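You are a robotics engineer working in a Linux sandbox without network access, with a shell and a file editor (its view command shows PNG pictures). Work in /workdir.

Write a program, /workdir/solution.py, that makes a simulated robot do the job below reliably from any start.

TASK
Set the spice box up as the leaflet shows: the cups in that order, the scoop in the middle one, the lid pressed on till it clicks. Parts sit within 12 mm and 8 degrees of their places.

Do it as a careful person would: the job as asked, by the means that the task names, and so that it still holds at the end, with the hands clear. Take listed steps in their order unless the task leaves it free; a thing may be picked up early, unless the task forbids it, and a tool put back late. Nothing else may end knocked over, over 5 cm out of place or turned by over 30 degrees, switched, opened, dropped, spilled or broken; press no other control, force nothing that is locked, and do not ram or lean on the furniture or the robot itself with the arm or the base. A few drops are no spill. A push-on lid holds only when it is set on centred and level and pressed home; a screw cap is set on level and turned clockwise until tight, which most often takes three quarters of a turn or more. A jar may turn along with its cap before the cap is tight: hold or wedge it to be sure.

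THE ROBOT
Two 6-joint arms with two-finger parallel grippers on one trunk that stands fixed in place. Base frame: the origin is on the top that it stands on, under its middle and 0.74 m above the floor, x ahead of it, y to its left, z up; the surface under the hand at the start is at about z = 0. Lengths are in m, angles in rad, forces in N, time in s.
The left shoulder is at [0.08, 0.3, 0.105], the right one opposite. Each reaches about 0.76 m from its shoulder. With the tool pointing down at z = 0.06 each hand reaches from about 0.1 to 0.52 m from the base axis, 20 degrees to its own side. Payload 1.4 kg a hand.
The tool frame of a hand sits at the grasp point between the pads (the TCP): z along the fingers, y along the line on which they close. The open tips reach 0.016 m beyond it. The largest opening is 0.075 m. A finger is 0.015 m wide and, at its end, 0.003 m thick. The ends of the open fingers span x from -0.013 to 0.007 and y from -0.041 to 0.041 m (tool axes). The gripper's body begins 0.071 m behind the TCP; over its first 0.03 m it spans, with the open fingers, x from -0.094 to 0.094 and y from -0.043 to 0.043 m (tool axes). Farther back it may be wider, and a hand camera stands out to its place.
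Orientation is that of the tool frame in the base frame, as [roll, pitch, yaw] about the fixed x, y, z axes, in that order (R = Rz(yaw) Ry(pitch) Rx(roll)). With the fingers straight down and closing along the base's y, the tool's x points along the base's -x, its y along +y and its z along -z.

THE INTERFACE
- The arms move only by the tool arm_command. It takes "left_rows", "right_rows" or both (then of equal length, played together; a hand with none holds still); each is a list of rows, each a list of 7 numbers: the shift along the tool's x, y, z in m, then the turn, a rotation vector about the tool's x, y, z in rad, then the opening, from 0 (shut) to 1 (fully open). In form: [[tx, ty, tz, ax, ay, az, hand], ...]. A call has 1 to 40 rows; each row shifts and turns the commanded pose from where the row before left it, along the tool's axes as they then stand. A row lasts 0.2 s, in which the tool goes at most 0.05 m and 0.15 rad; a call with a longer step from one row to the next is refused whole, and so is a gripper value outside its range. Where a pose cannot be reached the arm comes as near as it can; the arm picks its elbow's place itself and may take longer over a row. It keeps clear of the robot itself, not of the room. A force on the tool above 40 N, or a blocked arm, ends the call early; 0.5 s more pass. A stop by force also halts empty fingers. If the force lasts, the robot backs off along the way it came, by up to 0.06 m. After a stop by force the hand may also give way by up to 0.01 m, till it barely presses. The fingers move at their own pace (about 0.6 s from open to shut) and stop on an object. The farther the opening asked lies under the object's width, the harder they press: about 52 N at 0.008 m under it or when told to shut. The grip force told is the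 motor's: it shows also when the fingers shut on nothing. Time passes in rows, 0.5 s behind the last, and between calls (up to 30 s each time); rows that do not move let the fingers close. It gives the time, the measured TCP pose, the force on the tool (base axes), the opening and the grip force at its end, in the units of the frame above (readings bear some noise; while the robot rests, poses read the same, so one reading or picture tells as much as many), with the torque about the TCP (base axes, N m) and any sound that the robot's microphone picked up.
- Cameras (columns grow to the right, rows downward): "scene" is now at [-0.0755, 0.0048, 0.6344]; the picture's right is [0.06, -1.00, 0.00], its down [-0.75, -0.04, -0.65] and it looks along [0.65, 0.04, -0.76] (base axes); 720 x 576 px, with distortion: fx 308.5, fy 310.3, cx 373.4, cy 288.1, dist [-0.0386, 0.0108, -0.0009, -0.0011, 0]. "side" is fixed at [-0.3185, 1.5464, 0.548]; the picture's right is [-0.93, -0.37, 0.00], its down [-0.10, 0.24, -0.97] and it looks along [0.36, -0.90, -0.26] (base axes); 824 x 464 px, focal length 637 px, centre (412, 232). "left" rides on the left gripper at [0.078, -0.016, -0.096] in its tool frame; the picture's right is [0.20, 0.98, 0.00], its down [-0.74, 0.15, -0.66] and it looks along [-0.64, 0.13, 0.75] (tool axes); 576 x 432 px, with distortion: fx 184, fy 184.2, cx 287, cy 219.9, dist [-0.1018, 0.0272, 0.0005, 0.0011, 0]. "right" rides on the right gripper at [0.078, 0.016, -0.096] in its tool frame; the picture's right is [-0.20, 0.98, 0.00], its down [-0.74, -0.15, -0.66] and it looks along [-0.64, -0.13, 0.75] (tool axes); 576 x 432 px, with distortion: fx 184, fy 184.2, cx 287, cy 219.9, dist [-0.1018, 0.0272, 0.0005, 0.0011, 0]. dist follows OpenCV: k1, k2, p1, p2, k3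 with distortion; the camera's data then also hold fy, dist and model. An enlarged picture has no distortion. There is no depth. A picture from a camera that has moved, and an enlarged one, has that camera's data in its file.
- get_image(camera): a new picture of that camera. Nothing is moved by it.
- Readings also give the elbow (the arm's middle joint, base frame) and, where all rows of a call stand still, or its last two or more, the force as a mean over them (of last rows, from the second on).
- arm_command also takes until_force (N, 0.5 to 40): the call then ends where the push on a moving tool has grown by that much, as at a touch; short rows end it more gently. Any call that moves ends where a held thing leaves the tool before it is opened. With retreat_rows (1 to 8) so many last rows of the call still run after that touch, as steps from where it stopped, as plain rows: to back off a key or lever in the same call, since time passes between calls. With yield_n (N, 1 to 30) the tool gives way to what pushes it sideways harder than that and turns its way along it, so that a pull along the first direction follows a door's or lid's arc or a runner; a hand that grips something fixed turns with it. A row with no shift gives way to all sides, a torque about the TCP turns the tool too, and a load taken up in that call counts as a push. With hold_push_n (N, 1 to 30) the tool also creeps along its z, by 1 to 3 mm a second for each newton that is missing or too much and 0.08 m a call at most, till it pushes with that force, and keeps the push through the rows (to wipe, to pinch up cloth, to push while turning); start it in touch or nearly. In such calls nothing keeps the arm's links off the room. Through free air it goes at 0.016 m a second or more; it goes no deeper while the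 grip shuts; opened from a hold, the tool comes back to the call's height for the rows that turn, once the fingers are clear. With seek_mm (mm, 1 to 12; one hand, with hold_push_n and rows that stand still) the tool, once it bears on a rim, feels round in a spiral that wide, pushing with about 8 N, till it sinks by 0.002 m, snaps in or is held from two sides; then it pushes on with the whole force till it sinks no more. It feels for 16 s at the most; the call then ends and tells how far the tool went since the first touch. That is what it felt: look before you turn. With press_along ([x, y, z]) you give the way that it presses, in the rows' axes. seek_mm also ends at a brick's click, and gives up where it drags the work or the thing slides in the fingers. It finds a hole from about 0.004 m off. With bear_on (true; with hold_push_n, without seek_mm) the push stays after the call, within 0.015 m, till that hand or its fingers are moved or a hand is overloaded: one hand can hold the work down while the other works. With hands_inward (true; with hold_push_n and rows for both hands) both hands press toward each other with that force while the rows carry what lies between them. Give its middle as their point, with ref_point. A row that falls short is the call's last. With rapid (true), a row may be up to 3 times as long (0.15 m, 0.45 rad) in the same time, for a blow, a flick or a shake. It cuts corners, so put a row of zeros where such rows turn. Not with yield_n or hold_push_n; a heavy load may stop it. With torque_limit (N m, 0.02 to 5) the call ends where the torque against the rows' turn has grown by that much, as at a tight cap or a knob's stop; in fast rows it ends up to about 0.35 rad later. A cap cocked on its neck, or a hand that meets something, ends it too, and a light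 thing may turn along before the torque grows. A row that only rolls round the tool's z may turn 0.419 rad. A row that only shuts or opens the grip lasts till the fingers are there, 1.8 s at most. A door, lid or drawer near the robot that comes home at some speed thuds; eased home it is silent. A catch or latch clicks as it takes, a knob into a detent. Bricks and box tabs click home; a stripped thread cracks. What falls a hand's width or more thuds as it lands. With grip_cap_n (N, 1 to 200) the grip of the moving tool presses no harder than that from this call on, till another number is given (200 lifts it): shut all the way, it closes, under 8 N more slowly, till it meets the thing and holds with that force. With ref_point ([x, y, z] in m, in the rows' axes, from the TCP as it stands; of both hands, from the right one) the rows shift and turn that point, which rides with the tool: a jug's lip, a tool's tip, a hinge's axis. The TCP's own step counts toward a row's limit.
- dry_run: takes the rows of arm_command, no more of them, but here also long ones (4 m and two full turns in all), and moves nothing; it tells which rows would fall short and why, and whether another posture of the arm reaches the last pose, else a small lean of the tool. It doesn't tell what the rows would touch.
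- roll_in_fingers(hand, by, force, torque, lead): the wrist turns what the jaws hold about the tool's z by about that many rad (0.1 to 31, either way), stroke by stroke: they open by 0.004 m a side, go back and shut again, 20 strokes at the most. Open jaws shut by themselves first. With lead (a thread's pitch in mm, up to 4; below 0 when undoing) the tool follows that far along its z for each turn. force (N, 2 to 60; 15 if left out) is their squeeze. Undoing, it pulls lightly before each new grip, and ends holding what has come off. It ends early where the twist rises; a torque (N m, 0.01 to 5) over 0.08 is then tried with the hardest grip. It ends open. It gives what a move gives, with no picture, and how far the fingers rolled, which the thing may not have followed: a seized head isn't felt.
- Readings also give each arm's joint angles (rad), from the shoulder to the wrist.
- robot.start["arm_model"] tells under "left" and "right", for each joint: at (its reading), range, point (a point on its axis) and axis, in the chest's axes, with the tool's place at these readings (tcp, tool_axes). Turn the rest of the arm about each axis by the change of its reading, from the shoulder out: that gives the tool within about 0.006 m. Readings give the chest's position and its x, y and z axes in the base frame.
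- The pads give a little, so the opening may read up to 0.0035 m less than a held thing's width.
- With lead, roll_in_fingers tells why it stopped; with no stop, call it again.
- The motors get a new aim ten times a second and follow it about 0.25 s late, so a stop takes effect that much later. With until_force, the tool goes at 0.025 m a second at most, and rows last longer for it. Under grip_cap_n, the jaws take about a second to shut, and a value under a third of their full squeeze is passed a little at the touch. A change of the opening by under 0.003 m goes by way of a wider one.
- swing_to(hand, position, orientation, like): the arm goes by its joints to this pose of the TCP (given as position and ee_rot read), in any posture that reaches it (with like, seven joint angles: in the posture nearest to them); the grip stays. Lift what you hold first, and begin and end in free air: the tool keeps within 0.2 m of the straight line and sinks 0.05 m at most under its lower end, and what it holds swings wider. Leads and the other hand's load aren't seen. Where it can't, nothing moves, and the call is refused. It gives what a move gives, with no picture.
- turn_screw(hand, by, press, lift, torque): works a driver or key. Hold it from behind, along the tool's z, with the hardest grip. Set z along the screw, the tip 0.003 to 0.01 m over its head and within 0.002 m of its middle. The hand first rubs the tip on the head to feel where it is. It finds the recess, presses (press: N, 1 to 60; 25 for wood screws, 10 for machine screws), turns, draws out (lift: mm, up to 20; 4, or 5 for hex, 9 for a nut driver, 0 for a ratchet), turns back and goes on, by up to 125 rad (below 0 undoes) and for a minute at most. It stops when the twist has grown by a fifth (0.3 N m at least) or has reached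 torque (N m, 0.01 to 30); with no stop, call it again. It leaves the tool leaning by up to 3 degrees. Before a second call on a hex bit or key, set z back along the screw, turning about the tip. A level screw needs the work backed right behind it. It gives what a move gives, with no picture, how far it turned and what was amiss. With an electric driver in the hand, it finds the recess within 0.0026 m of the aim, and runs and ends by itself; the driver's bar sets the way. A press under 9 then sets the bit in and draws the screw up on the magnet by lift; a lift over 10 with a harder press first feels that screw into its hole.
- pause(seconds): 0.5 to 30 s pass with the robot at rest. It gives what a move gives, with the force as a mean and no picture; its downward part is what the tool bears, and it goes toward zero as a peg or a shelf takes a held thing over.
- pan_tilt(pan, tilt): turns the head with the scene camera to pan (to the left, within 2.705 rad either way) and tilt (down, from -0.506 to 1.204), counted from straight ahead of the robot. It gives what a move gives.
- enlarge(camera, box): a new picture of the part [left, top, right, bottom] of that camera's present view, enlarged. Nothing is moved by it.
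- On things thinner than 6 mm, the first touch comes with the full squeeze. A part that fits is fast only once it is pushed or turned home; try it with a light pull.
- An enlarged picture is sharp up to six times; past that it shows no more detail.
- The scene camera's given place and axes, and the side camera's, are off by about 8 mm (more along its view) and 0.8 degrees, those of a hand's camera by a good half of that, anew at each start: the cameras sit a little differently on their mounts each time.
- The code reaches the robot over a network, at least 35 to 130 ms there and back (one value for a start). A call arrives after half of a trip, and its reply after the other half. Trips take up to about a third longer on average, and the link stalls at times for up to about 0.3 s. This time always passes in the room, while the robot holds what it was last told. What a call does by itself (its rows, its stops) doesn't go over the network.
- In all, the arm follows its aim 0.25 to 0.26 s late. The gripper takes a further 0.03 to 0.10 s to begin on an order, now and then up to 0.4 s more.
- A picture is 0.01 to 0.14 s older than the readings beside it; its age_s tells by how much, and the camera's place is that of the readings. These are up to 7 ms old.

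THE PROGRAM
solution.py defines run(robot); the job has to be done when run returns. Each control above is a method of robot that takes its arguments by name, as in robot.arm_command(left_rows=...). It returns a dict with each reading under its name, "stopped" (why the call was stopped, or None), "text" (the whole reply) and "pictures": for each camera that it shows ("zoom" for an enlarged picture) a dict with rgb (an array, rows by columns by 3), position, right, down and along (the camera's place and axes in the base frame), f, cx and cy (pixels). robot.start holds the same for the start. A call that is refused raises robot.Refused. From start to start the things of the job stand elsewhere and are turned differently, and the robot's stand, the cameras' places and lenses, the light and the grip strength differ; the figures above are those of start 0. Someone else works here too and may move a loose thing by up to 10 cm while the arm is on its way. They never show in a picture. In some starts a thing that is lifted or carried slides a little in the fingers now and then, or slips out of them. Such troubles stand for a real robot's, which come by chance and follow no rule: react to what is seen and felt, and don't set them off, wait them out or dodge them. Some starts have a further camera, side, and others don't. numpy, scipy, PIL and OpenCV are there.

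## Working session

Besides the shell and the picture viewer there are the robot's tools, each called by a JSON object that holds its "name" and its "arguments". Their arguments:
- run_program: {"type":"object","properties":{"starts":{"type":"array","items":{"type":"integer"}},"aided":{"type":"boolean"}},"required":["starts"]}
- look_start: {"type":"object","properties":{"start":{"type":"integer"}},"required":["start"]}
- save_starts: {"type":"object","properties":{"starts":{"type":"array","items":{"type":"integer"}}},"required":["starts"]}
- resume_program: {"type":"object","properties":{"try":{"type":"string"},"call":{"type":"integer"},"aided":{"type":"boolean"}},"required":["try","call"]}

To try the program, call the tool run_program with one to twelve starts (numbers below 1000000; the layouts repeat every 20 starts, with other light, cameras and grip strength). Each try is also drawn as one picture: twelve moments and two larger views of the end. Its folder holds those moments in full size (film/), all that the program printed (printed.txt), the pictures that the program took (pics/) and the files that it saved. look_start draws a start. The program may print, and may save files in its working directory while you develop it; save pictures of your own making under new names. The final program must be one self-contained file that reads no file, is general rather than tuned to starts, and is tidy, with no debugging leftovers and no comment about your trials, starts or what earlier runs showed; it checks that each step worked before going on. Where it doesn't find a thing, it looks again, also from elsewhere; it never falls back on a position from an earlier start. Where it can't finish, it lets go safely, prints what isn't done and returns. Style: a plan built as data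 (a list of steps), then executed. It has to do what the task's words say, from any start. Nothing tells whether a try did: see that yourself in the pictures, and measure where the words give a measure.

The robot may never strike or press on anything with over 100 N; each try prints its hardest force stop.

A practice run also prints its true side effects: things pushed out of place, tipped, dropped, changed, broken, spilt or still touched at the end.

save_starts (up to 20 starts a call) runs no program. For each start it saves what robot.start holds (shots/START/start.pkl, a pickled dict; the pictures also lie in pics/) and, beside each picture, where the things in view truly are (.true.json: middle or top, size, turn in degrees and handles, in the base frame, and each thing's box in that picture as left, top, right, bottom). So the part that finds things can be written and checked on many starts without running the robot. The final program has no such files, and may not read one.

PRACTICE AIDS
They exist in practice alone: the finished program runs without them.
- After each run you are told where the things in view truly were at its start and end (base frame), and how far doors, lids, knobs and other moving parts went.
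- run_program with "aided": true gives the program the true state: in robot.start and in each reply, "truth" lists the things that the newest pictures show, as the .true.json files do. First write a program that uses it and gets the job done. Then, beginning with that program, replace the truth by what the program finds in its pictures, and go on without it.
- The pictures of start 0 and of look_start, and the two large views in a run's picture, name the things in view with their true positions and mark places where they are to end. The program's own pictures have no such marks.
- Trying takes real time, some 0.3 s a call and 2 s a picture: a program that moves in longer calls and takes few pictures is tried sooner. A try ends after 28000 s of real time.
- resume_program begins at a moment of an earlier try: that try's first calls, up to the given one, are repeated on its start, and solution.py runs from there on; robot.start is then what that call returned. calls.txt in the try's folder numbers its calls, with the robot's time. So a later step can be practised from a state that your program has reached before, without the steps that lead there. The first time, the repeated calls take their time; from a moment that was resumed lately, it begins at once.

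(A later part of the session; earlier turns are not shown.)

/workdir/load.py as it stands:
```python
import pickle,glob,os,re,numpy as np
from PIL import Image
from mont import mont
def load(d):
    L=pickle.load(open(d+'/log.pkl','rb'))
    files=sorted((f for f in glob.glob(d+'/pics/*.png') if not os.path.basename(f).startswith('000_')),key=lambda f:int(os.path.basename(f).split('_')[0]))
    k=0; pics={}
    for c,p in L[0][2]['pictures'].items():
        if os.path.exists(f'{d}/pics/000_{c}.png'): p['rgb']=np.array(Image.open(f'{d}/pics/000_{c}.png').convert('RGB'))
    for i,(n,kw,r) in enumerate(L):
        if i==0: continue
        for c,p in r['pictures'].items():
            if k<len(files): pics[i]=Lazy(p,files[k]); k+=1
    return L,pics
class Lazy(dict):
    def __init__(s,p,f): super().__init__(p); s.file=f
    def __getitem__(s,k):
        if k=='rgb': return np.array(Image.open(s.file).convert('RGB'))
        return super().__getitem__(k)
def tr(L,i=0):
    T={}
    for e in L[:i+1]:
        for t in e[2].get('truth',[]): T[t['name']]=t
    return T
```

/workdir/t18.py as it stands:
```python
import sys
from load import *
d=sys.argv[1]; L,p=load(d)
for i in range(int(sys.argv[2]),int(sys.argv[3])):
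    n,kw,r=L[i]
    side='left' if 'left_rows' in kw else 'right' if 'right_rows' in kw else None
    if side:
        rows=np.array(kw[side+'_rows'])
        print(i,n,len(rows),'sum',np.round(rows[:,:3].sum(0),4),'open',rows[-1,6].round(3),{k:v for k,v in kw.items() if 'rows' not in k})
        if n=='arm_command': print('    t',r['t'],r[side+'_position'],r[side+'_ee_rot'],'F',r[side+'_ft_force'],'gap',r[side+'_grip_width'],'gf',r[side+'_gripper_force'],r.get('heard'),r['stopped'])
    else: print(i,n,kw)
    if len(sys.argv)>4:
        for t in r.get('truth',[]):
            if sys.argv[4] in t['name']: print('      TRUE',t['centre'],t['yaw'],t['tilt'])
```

```bash
cd /workdir && python t18.py runs/028_start20 266 274 scoop | cut -c1-170; python - <<'EOF'
from lib import *
L,p=load('runs/028_start20')
ks=[264,266,285,297,286,298]
ims=[cv2.resize(np.array(p[k]['rgb']),(440,330)) for k in ks]
cv2.imwrite('/tmp/m.png',np.vstack([np.hstack(ims[:3]),np.hstack(ims[3:])])[...,::-1])
EOF
```

```text
266 enlarge {'camera': 'right', 'box': [227, 129, 359, 228]}
      TRUE [0.221, -0.277, 0.008] 94.0 57
267 arm_command 1 sum [0. 0. 0.] open 0.0 {}
    t 498.0 [0.2175, -0.2863, 0.0423] [-3.075, 0.255, 1.628] F [0.1, 0.8, -0.4] gap 0.0 gf 11.8 None None
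      TRUE [0.221, -0.277, 0.008] 94.0 57
268 arm_command 6 sum [0.0067 0.001  0.0247] open 0.0 {'until_force': 12}
    t 499.9 [0.216, -0.2867, 0.0226] [-3.072, 0.258, 1.63] F [-1.0, 0.6, 1.8] gap 0.0 gf 12.3 None stopped in row 4 (right hand): the force on the tool changed by as much
      TRUE [0.219, -0.277, 0.009] 102.0 55
269 arm_command 4 sum [0.002  0.0012 0.0055] open 0.0 {'until_force': 12}
    t 501.0 [0.216, -0.2868, 0.0225] [-3.072, 0.26, 1.632] F [-0.2, -0.8, 1.7] gap 0.0 gf 11.8 None stopped in row 2 (right hand): the force on the tool changed by as muc
      TRUE [0.219, -0.277, 0.009] 102.0 55
270 arm_command 19 sum [ 0.0043 -0.0246  0.0006] open 0.0 {'hold_push_n': 3, 'press_along': [0.25708055189215506, 0.06719936968596953, 0.9640507427270792]}
    t 505.4 [0.191, -0.2846, 0.0196] [-3.073, 0.262, 1.634] F [0.0, -0.7, 1.3] gap 0.0 gf 12.3 None None
      TRUE [0.213, -0.276, 0.009] 94.0 85
271 arm_command 10 sum [-0.0251 -0.0066 -0.094 ] open 0.0 {}
    t 508.1 [0.1914, -0.285, 0.1159] [-3.077, 0.262, 1.627] F [-1.3, 0.8, -0.5] gap 0.0 gf 12.1 None None
      TRUE [0.213, -0.276, 0.009] 94.0 85
272 arm_command 40 sum [-0.5566 -0.2814  0.1633] open 0.0 {}
    t 516.8 [-0.2341, -0.5891, 0.1771] [3.124, 0.544, 0.714] F [0.9, 1.4, -1.2] gap 0.0 gf 12.4 None None
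      TRUE [0.213, -0.276, 0.009] 94.0 85
273 arm_command 2 sum [0. 0. 0.] open 0.0 {}
    t 517.8 [-0.2341, -0.5891, 0.1772] [3.124, 0.544, 0.714] F [1.1, 1.7, -1.1] gap 0.0 gf 11.4 None None
      TRUE [0.213, -0.276, 0.009] 94.0 85
```

View /tmp/m.png

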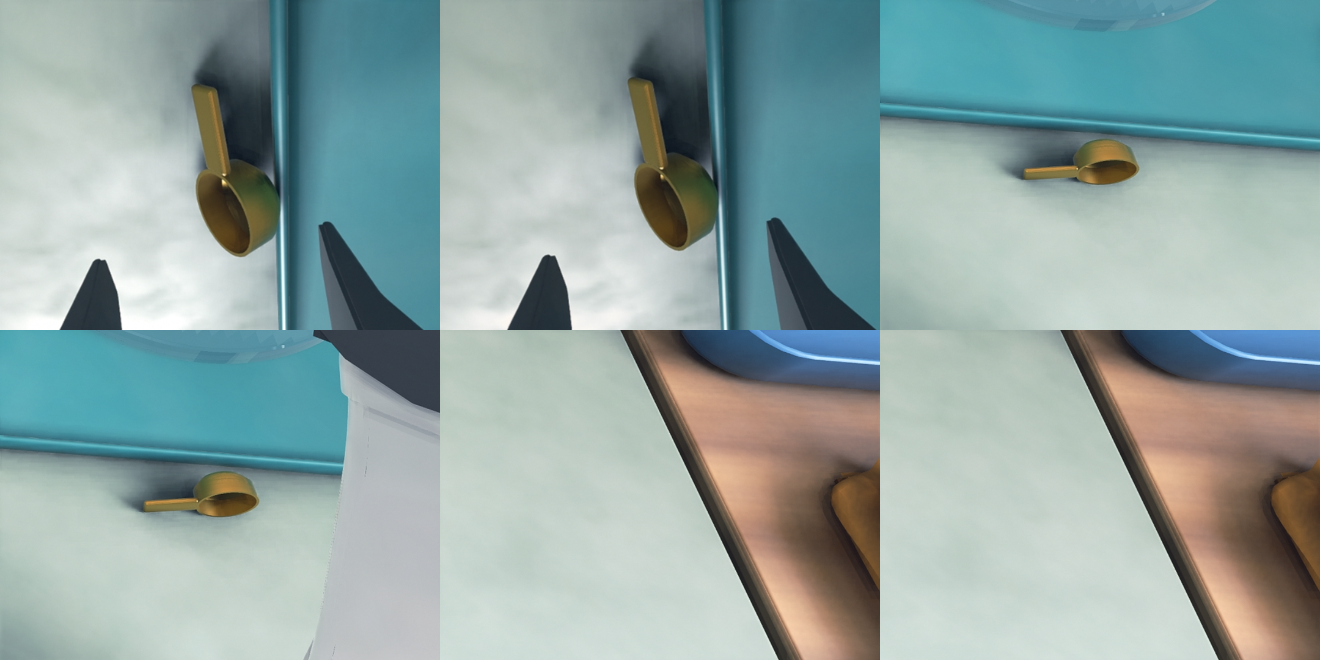

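```bash
cd /workdir && wc -l src/*.py && cat src/a_head.py
```

```text
  158 src/a_head.py
  196 src/b_view.py
  165 src/b_view_solids.py
  303 src/c_arm.py
  143 src/d_plan.py
   56 src/dev.py
  180 src/e_survey.py
  519 src/f_work.py
   43 src/g_run.py
   20 src/x_collect.py
   21 src/x_drag.py
   18 src/x_hand.py
   30 src/x_look.py
   22 src/x_play.py
    9 src/x_probe.py
   20 src/x_resume.py
   29 src/x_runup.py
   13 src/x_slip.py
 1945 total
"""Sets up the spice box as its leaflet shows: seven cups, the scoop, the lid.

The head camera finds the things.  Every grip and every placing is then steered
with the hand's camera, which measures the rims of cups and tin against the
fingertips, so that the errors of the arm's own readings drop out.
"""
import functools
import heapq
import itertools
import re
from collections import Counter, namedtuple

import cv2
import numpy as np
from scipy.optimize import linear_sum_assignment
from scipy.spatial.transform import Rotation

UP = np.array([0.0, 0.0, 1.0])
FINGERS_DOWN = np.diag([-1.0, 1.0, -1.0])

# The ring of cups as the leaflet shows it from above: clockwise from the far side.
MIDDLE = "turmeric"
RING = ["chilli", "coconut", "mustard", "pink salt", "cardamom", "cumin"]
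CUPS = [MIDDLE] + RING

# How the spices look (red, green, blue).
COLOURS = {"turmeric": (155, 107, 31), "chilli": (120, 38, 39), "coconut": (184, 177, 172), "mustard": (30, 32, 42),
           "pink salt": (160, 108, 118), "cardamom": (84, 112, 65), "cumin": (85, 66, 50)}

# The things (m).  A rim's radius is that of the middle of its top face.
RIM_WIDTH = 0.0015
CUP_RIM, CUP_RADIUS, CUP_HEIGHT, SPICE_DEPTH = 0.02725, 0.0278, 0.042, 0.013
TIN_RIM, TIN_INSIDE, TIN_HEIGHT, TIN_FLOOR = 0.0904, 0.0895, 0.05, 0.004
BOWL, BOWL_WALL, BOWL_TAPER, BOWL_DEPTH, BOWL_FOOT, SCOOP_HEIGHT = 0.012, 0.00105, 0.0005, 0.0075, 0.0081, 0.012
HANDLE_END, HANDLE_HALF, HANDLE_THICK, HANDLE_BEVEL = 0.0319, 0.0039, 0.0025, 0.00085
KNOB, KNOB_BEVEL, KNOB_HEAD, KNOB_NECK, KNOB_HEIGHT = 0.0159, 0.002, 0.0158, 0.0116, 0.0252
LID_RADIUS, LID_HEIGHT, LID_PROUD = 0.096, 0.037, 0.028
TRAY_FLOOR, TRAY_HEIGHT, TRAY_RIM = 0.004, 0.012, 0.006
RING_RADIUS = 0.0587
LEAFLET_HALF, LEAFLET_HEIGHT, LEAFLET_LEAN = 0.21, 0.265, 0.49

# The hand (m, rad, N).
FULL_GAP = 0.075
FINGERTIP = np.array([0.0, 0.0, 0.016])
CARRY_HEIGHT = 0.12
OPEN_GROUND = 0.44
RUN_UP = np.array([0.018, 0.014, 0.014, 0.03, 0.03, 0.03])
SETTLING_ROWS = 3
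SLANTED = 0.17
TOUCH, PRESS = 12, 28


class Trouble(Exception):
    """A step did not work out."""


# ---------------------------------------------------------------- geometry

def turn(vector):
    return cv2.Rodrigues(np.asarray(vector, float))[0]


def turn_vector(matrix):
    return Rotation.from_matrix(matrix).as_rotvec()


def unit(vector):
    vector = np.asarray(vector, float)
    return vector / np.maximum(np.linalg.norm(vector, axis=-1, keepdims=True), 1e-12)


def length(vector):
    return float(np.linalg.norm(vector))


def wrap(angle):
    return (angle + np.pi) % (2 * np.pi) - np.pi


def heading(angle):
    return np.array([np.cos(angle), np.sin(angle), 0.0])


def bearing(vector):
    return float(np.arctan2(vector[1], vector[0]))


def at_height(point, z):
    return np.array([point[0], point[1], z])


def proper(matrix):
    u, _, vt = np.linalg.svd(matrix)
    return u @ vt


def align(a, b):
    """The least turn that takes direction a to direction b."""
    a, b = unit(a), unit(b)
    axis = np.cross(a, b)
    return turn(unit(axis) * np.arctan2(length(axis), a @ b))


def attitude(yaw, tilt, lean=0.0):
    """Tool axes: facing along yaw, the fingers tilted ahead about the line on which they close."""
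    return turn([0, 0, yaw]) @ turn([0, -tilt, 0]) @ turn([lean, 0, 0]) @ FINGERS_DOWN


def attitude_angles(axes):
    yaw, pitch, lean = Rotation.from_matrix(axes @ FINGERS_DOWN).as_euler("ZYX")
    return yaw, -pitch, lean


def circle(centre, normal, radius, count=96):
    """Points of a circle and its tangents there."""
    a = unit(np.cross([0, 1, 0], normal))
    b = np.cross(unit(normal), a)
    t = np.arange(count)[:, None] * 2 * np.pi / count
    return centre + radius * (np.cos(t) * a + np.sin(t) * b), np.cos(t) * b - np.sin(t) * a


def from_leaflet(points, leaflet):
    """How far points keep from the leaflet's board and from the room behind it."""
    x, y, z = leaflet.own(points).T
    before = z * np.sin(LEAFLET_LEAN) - x * np.cos(LEAFLET_LEAN)
    return np.maximum.reduce([before, np.abs(y) - LEAFLET_HALF, z - LEAFLET_HEIGHT]).min()


class Solid(namedtuple("Solid", "centre axes seen", defaults=(np.eye(3), 0.0))):
    """A thing's pose: the middle of its top and its axes, with the share of its edges that a picture showed."""

    @property
    def normal(self):
        return self.axes[:, 2]

    @property
    def yaw(self):
        return bearing(self.axes[:, 0])

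    @property
    def slant(self):
        return float(np.arccos(min(self.axes[2, 2], 1.0)))

    def at(self, point):
        return self.centre + point @ self.axes.T

    def own(self, point):
        return (point - self.centre) @ self.axes

    def carrying(self, other):
        """A pose that is given in this one's axes, in the axes that this one is given in."""
        return Solid(self.at(other.centre), self.axes @ other.axes, other.seen)

    def relative(self, other):
        return Solid(self.own(other.centre), self.axes.T @ other.axes, other.seen)

    def upright(self):
        return self._replace(axes=turn(self.yaw * UP))
```

```bash
cd /workdir && cat src/b_view.py src/b_view_solids.py
```

```text
# ---------------------------------------------------------------- pictures

class View:
    """A picture with its camera's model; place and axes may be given in any frame."""

    def __init__(self, picture, place=None, axes=None):
        self.image = np.asarray(picture["rgb"], np.float32)
        self.size = np.array(self.image.shape[1::-1])
        self.focal = np.array([picture["f"], picture.get("fy", picture["f"])], float)
        self.middle = np.array([picture["cx"], picture["cy"]], float) - 0.5
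        self.bend = np.array(picture.get("dist", np.zeros(5)), float)
        self.place = np.array(picture["position"], float) if place is None else place
        given = np.column_stack([picture["right"], picture["down"], picture["along"]])
        self.axes = proper(given) if axes is None else axes

    def _distortion(self, q):
        k1, k2, p1, p2, _ = self.bend
        x, y = q[..., 0], q[..., 1]
        r = np.minimum(x * x + y * y, 9.0)
        shift = np.stack([2 * p1 * x * y + p2 * (r + 2 * x * x), p1 * (r + 2 * y * y) + 2 * p2 * x * y], -1)
        return (1 + k1 * r + k2 * r * r)[..., None], shift

    def pixel(self, points):
        local = (points - self.place) @ self.axes
        q = local[..., :2] / np.maximum(local[..., 2:], 1e-3)
        gain, shift = self._distortion(q)
        return (q * gain + shift) * self.focal + self.middle

    def ray(self, pixels):
        q = seen = (np.asarray(pixels, float) - self.middle) / self.focal
        for _ in range(15):
            gain, shift = self._distortion(q)
            q = (seen - shift) / gain
        return unit(np.concatenate([q, np.ones_like(q[..., :1])], -1)) @ self.axes.T

    def on_level(self, pixels, z):
        rays = self.ray(pixels)
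        return self.place + rays * (z - self.place[2]) / rays[..., 2:]

    def shows(self, pixels, margin=2):
        return np.all((pixels >= margin) & (pixels <= self.size - 1 - margin), -1)

    def scale(self, point):
        """Pixels to the metre at a point."""
        across = unit(np.cross(point - self.place, self.axes[:, 1]))
        return 1e3 * length(self.pixel(point + 1e-3 * across) - self.pixel(point))

    def outline(self, points, tangents):
        """Pixels of a curve and the picture's normals to it."""
        pixels = self.pixel(points)
        t = unit(self.pixel(points + 1e-4 * tangents) - pixels)
        return pixels, np.stack([-t[..., 1], t[..., 0]], -1)


def sample(image, pixels):
    pixels = np.asarray(pixels, np.float32)
    if pixels.ndim == 2:
        return sample(image, pixels[None])[0]
    if len(pixels) > 20000:
        return np.concatenate([sample(image, part) for part in np.array_split(pixels, 2)])
    return cv2.remap(image, pixels[..., 0], pixels[..., 1], cv2.INTER_LINEAR, borderMode=cv2.BORDER_REPLICATE)


def blur(image, sigma):
    return cv2.GaussianBlur(image, (0, 0), max(sigma, 0.5))


class Steps:
    """Responds to edges at which a one-channel image rises along the normal."""

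    def __init__(self, image, width):
        self.width = width
        self.image = blur(image, 0.3 * width)

    def __call__(self, pixels, normals):
        side = 0.5 * self.width * normals
        return sample(self.image, pixels + side) - sample(self.image, pixels - side)


class Edges:
    """Responds to any change of colour along the normal."""

    def __init__(self, image, width):
        self.width = width
        image = blur(image, 0.25 * np.median(width))
        self.slopes = [cv2.Sobel(image, cv2.CV_32F, *order, scale=0.25) for order in ((1, 0), (0, 1))]

    def __call__(self, pixels, normals):
        normals = np.float32(normals)
        slope = sample(self.slopes[0], pixels) * normals[:, :1] + sample(self.slopes[1], pixels) * normals[:, 1:]
        return np.sqrt(np.einsum("...i,...i", slope, slope))


class Rims:
    """Responds to a mirroring rim: a thin bright line from afar, the innermost band of any shade from close by."""

    def __init__(self, image, width):
        self.wide = width > 2.6
        self.width = np.maximum(width, 1.8)
        self.edges = Edges(image, 0.5 * self.width)
        self.whiteness = blur(image.min(axis=2), 0.5)

    def __call__(self, pixels, normals):
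        side = 0.5 * self.width[:, None] * normals
        outer, middle, inner, within = (self.edges(pixels + k * side, normals) for k in (1, 0, -1, -3))
        left, line, right = (sample(self.whiteness, pixels + k * side) for k in (2.4, 0, -2.4))
        return np.where(self.wide, 1.5 * (np.sqrt(outer * inner) - middle) - within, line - np.maximum(left, right))


def best_shift(detector, pixels, normals, reach):
    """The shift within reach (pixels) that lays a curve best on the detector's marks, and its score."""
    pace = max(1.0, 0.6 * np.median(detector.width), reach / 30)
    shifts = np.stack(np.meshgrid(ticks(reach, pace), ticks(reach, pace)), -1).reshape(-1, 1, 2)
    scores = np.sqrt(np.clip(detector(shifts + pixels, normals), 0, 20)).mean(1)
    return shifts[np.argmax(scores), 0], scores.max()


def nearest_marks(detector, pixels, normals, reach):
    """For each point of a curve: how far along the normal the best mark lies, and its strength."""
    steps = ticks(reach + 0.125, 0.125)[:, None]
    response = detector(pixels + (steps * detector.width)[..., None] * normals, normals)
    best = np.argmax((response * (1 - 0.5 * (steps / reach) ** 2))[1:-1], 0) + 1
    a, b, c = (response[best + k, np.arange(len(best))] for k in (-1, 0, 1))
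    return (steps[best, 0] + np.clip((a - c) / (2 * np.minimum(a - 2 * b + c, -1e-6)), -0.5, 0.5) / 8) * detector.width, b


def fit_curve(view, detector, model, guess, spread, prior=None, reaches=(3, 2, 1, 1), faint=4.0):
    """Fits model(x) -> (points, tangents) to a picture.  Gives x and which points were seen."""
    x, spread = np.array(guess, float), np.array(spread, float)
    prior = x.copy() if prior is None else np.array(prior, float)
    for reach in reaches:
        pixels, normals = view.outline(*model(x))
        offsets, strength = nearest_marks(detector, pixels, normals, reach)
        marks = pixels + offsets[:, None] * normals
        trust = np.clip((strength / faint - 1) / 4, 0, 1) * view.shows(marks)
        slopes = np.stack([((view.pixel(model(x + 1e-3 * d)[0]) - pixels) * normals).sum(1) * 1e3
                           for d in np.diag(spread)], 1)
        for stage in range(7):
            miss = ((marks - view.pixel(model(x)[0])) * normals).sum(1)
            cut = max(reach * (0.9 - 0.1 * stage), 0.4) * detector.width
            weights = trust * np.maximum(1 - (miss / cut) ** 2, 0) ** 2 * 4 / cut ** 2
            normal = slopes.T @ (slopes * weights[:, None]) + np.eye(len(x))
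            x = x + spread * np.linalg.solve(normal, slopes.T @ (weights * miss) - (x - prior) / spread)
    return x, (trust > 0.1) & (np.abs(miss) < np.maximum(0.25 * detector.width, 1.0))


def ticks(reach, pace):
    count = int(reach / pace + 0.5)
    return np.arange(-count, count + 1) * reach / max(count, 1)


def peaks(points, scores, apart, count):
    """The indices of the best points that lie apart from each other."""
    chosen, scores = [], np.array(scores, float)
    while len(chosen) < count and np.isfinite(scores.max()):
        chosen.append(int(np.argmax(scores)))
        scores[np.linalg.norm(points - points[chosen[-1]], axis=1) < apart] = -np.inf
    return chosen


def find_ring(view, guess, radius, search, depth, slant, cups=(), trust=0.02):
    """Looks for a rim within search (m) across, depth (m) along its axis and slant (rad) of the guess.

    The rims of cups, given by their offsets, are fitted along with it.  With a
    small trust (m) the rim stays near the guessed depth unless the picture says otherwise.
    """
    rims = [(np.zeros(3), radius, 96)] + [(offset, CUP_RIM, 48) for offset in cups]
    points, tangents = (np.vstack(part) for part in zip(*(circle(c, UP, r, n) for c, r, n in rims)))
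    frame = guess.axes

    def model(x, every=1):
        axes = frame @ turn(x[3:])
        return guess.at(x[:3]) + points[::every] @ axes.T, tangents[::every] @ axes.T

    curve, along = model(np.zeros(6))
    pixels, normals = view.outline(curve, along)
    beside = view.pixel(curve + RIM_WIDTH * np.cross(along, guess.normal))
    widths = np.clip(np.abs(((beside - pixels) * normals).sum(1)), 0, 16)
    pace = max(0.0015, search / 10)
    rough = Edges(view.image, np.clip(1.2 * np.median(widths) * pace / RIM_WIDTH, 3, 16))
    sight = frame.T @ (guess.centre - view.place)
    steps = ticks(depth, 0.6 * pace * abs(sight[2]) / radius)
    shifts = np.array([[x, y, 0] + far * sight / sight[2] for far in steps
                       for x in ticks(search, pace) for y in ticks(search, pace)])
    seeds, scores = [], []
    for a, b in itertools.product(ticks(slant, 1.5 * pace / radius), repeat=2):
        trial = view.pixel(model(np.array([0, 0, 0, a, b, 0]), 2)[0] + (shifts @ frame.T)[:, None])
        scores.append((np.sqrt(np.minimum(rough(trial, normals[::2]), 20)) * view.shows(trial)).mean(1))
        seeds.append(np.hstack([shifts, np.tile([a, b, 0], (len(shifts), 1))]))
    seeds, detector, fits = np.vstack(seeds), Rims(view.image, widths), []
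    for index in peaks(seeds * [1, 1, 1, radius, radius, 0], np.hstack(scores), 2 * pace, 6 if search > 0.015 else 3):
        spread = [0.02, 0.02, trust, slant, slant, 0.05 if np.abs(cups).max(initial=0) > 0.03 else 1e-6]
        fits.append(fit_curve(view, detector, model, seeds[index], spread, np.zeros(6), (4, 3, 2, 1, 1)))
    x, seen = max(fits, key=lambda fit: fit[1].sum())
    return Solid(guess.at(x[:3]), frame @ turn(x[3:]), seen.sum() / 96)


def hoop(radius, z, count=40):
    """An upright circle, with tangents that run anticlockwise."""
    return circle(z * UP, UP, radius, count)


def stroke(a, b, count):
    return np.linspace(a, b, count + 2)[1:-1], np.tile(unit(np.subtract(b, a)), (count, 1))


def flanks(eye, radius, top, bottom, count):
    """The two straight edges of an upright cylinder."""
    spread = np.arccos(min(radius / max(length(eye[:2]), 1e-6), 1.0))
    return [stroke(*(radius * heading(bearing(eye) + side * spread) + z * UP for z in (top, bottom)[::side]), count)
            for side in (-1, 1)]


def passing(eye, points, z):
    """Where the lines of sight to the points pass a height."""
    return points + (eye - points) * (z - points[:, 2:]) / (eye[2] - points[:, 2:])


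def radial(points):
    return np.linalg.norm(points[..., :2], axis=-1)


def only(curve, keep):
    return curve[0][keep], curve[1][keep]


def joined(curves):
    return tuple(np.vstack(part) for part in zip(*curves))


def scoop_edges(eye):
    """The edges of the scoop that show from a point.  Its x runs along the handle, its z out of the bowl."""
    def in_sight(points):
        x, y, _ = passing(eye, points, 0.0).T
        return (x < 0) | (x > HANDLE_END) | (np.abs(y) > HANDLE_HALF + 0.0005)
    outer, foot = hoop(BOWL, 0.0), hoop(BOWL - BOWL_TAPER, -BOWL_FOOT)
    floor = hoop(BOWL - BOWL_WALL - BOWL_TAPER, -BOWL_DEPTH)
    curves = [hoop(BOWL - BOWL_WALL, 0.0), only(outer, in_sight(outer[0]))]
    if eye[2] > 0:
        curves.append(only(floor, radial(passing(eye, floor[0], 0.0)) < BOWL - 2 * BOWL_WALL))
        curves.append(only(foot, (((eye - foot[0]) * foot[0])[:, :2].sum(1) > 0) & in_sight(foot[0])
                           & (radial(passing(eye, foot[0], 0.0)) > BOWL + BOWL_WALL)))
    root, end, half = BOWL + BOWL_WALL, HANDLE_END - HANDLE_BEVEL, HANDLE_HALF - HANDLE_BEVEL
    corners = np.array([[root, -half, 0], [end, -half, 0], [end, half, 0], [root, half, 0]])
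    for a, b, count in zip(corners, corners[1:], (16, 8, 16)):
        out = unit(np.cross(b - a, eye - a)) * np.sign(eye[2])
        edge = HANDLE_BEVEL * out - (HANDLE_BEVEL if out[2] > 0 else HANDLE_THICK - HANDLE_BEVEL) * UP
        curves.append(stroke(a + edge, b + edge, count))
    return joined(curves)


def knob_edges(eye):
    """The outline of the lid's knob from a point; its top is at the origin."""
    top, upper = hoop(KNOB - KNOB_BEVEL, 0.0), hoop(KNOB, -KNOB_BEVEL)
    lower, neck = hoop(KNOB, -KNOB_HEAD), hoop(KNOB_NECK, -KNOB_HEIGHT)
    facing = [((eye - points) * points)[:, :2].sum(1) > 0 for points, _ in (upper, lower)]
    over = radial(passing(eye, top[0], -KNOB_BEVEL))
    curves = [only(top, (over > KNOB) & ~facing[0]), only(upper, (over < KNOB) & ~facing[0]),
              only(lower, facing[1] & (radial(passing(eye, lower[0], -KNOB_HEIGHT)) > KNOB_NECK + 0.001)),
              only(neck, facing[1] & (radial(passing(eye, neck[0], -KNOB_HEAD)) > KNOB + 0.0005))]
    return joined(curves + flanks(eye, KNOB, -KNOB_BEVEL, -KNOB_HEAD, 5))


def fit_solid(view, detector, edges, guess, spread, reaches):
    """Fits the edges of a rigid thing to a picture; spread is how far it may lie from the guess (m and rad)."""
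    def moved(x):
        return guess.carrying(Solid(x[:3], turn(x[3:])))

    def model(x):
        pose = moved(x)
        return pose.at(points), tangents @ pose.axes.T

    x = np.zeros(6)
    for stage in (reaches, (1, 1)):
        points, tangents = edges(moved(x).own(view.place))
        x, seen = fit_curve(view, detector, model, x, spread, np.zeros(6), stage)
    response = detector(*view.outline(*model(x)))
    return moved(x)._replace(seen=(seen * np.sqrt(np.clip(response / 25, 0, 1))).mean())


def slid(view, pose, shift):
    """A pose moved across the line of sight by so many pixels."""
    return pose._replace(centre=view.place + view.ray(view.pixel(pose.centre) + shift) * length(pose.centre - view.place))


def goldness(image):
    gold = (image[..., :2].min(-1) - image[..., 2]) / (image.max(-1) + 12)
    return np.clip((gold - 0.17) / 0.12, 0, 1)


def scoop_seeds(view, guess, search):
    """Poses in which the scoop would cover what is golden within search (m) of a point."""
    scale, slants = view.scale(guess), np.radians([-60, -40, -20, 0, 20, 40, 60])
    gold = blur(goldness(view.image), 0.0007 * scale)
    inside = np.vstack([hoop(0.009, 0.0, 10)[0], hoop(0.004, 0.0, 4)[0],
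                        stroke([BOWL, 0, 0], [HANDLE_END, 0, 0], 8)[0]])
    outside = np.vstack([only(hoop(BOWL + 0.003, 0.0, 14), hoop(1, 0, 14)[0][:, 0] < 0.7)[0], [[HANDLE_END + 0.003, 0, 0]]]
                        + [stroke([0.016, y, 0], [HANDLE_END, y, 0], 4)[0] for y in (-0.0075, 0.0075)])
    cells = guess + np.array([[x, y, 0] for x in ticks(search, 0.002) for y in ticks(search, 0.002)])
    bowls = sample(blur(gold, 0.005 * scale), view.pixel(cells))
    cells = cells[bowls >= 0.75 * bowls.max()]
    cells = cells[::len(cells) // 150 + 1]
    attitudes = Rotation.from_euler("ZYX", list(itertools.product(ticks(np.pi, 0.17)[1:], slants[1:-1], slants))).as_matrix()
    points = np.einsum("aij,pj->api", attitudes, np.vstack([inside, outside]))
    values = np.array([sample(gold, view.pixel(cell + points)) for cell in cells])
    scores = values[..., :len(inside)].mean(-1) - values[..., len(inside):].mean(-1)
    scores += 0.05 * attitudes[:, 2, 2] - (attitudes[:, :, 2] @ unit(view.place - guess) < 0.2)
    seeds = np.hstack([cells[scores.argmax(0)], 0.012 * attitudes[:, :, 2], 0.012 * attitudes[:, :, 0]])
    level = np.where(attitudes[:, 2, 2] > 0.99, scores.max(0), -np.inf)
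    chosen = peaks(seeds, scores.max(0), 0.005, 16) + peaks(seeds, level, 0.001, 4)
    return [Solid(seeds[i, :3], attitudes[i]) for i in chosen]


def find_scoop(view, guess, search, slant):
    """Looks for the scoop within search (m) and slant (rad) of a guess."""
    scale = view.scale(guess.centre)
    detector = Edges(view.image, max(0.0006 * scale, 1.8))

    def best_of(starts, reaches):
        fits = [fit_solid(view, detector, scoop_edges, start, [0.01] * 3 + [0.3] * 3, reaches) for start in starts]
        return max((fit if fit.normal @ guess.normal > np.cos(slant + 0.1) and fit.normal @ (view.place - fit.centre) > 0
                    else fit._replace(seen=0.0) for fit in fits), key=lambda fit: fit.seen)

    points, tangents = scoop_edges(guess.own(view.place))
    outline = view.outline(guess.at(points), tangents @ guess.axes.T)
    starts = [slid(view, guess, best_shift(Edges(view.image, 0.002 * scale), *outline, search * scale)[0])]
    starts += scoop_seeds(view, guess.centre, search) if slant > 0.5 else [guess]
    best = best_of([start._replace(centre=start.centre + far * (start.centre - view.place))
                    for start in starts for far in (-0.07, -0.035, 0.0, 0.05)], (4, 3, 2, 1))
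    for _ in range(4):
        sight = best.centre - view.place
        mirrored = (np.eye(3) - 2 * np.outer(unit(sight), unit(sight))) @ best.axes * [1, 1, -1]
        nudges = [np.zeros(3)] + [0.2 * sign * axis for sign in (-1, 1) for axis in np.eye(3)[:2]]
        starts = [Solid(best.centre + far * sight, axes @ turn(nudge))
                  for far in (-0.13, -0.07, 0, 0.07) for nudge in nudges for axes in (best.axes, mirrored)]
        starts += [best._replace(axes=best.axes @ turn(angle * UP)) for angle in ticks(0.4, 0.05)]
        better = best_of(starts, (2, 1.5, 1))
        if better.seen <= best.seen:
            break
        best = better
    return best


def find_knob(view, guess, search, slant):
    """Looks for the lid's dark knob within search (m) and slant (rad) of a guess."""
    scale = view.scale(guess.centre)
    detector = Steps(60 * np.log(view.image.sum(-1) + 30), max(0.0006 * scale, 1.8))
    rough = Steps(detector.image, 0.002 * scale)
    points, tangents = knob_edges(guess.own(view.place))
    fits = []
    for far in (-0.1, 0, 0.1):
        start = guess._replace(centre=guess.centre + far * (guess.centre - view.place))
        shift, _ = best_shift(rough, *view.outline(start.at(points), tangents @ guess.axes.T), search * scale)
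        fits.append(fit_solid(view, detector, knob_edges, slid(view, start, shift), [0.01] * 3 + [slant, slant, 1e-6],
                              (5, 4, 3, 2, 1)))
    return max(fits, key=lambda fit: fit.seen)


def find_cup(view, guess, search, slant):
    return find_ring(view, guess, CUP_RIM, search, 0.7 * search, slant)
```

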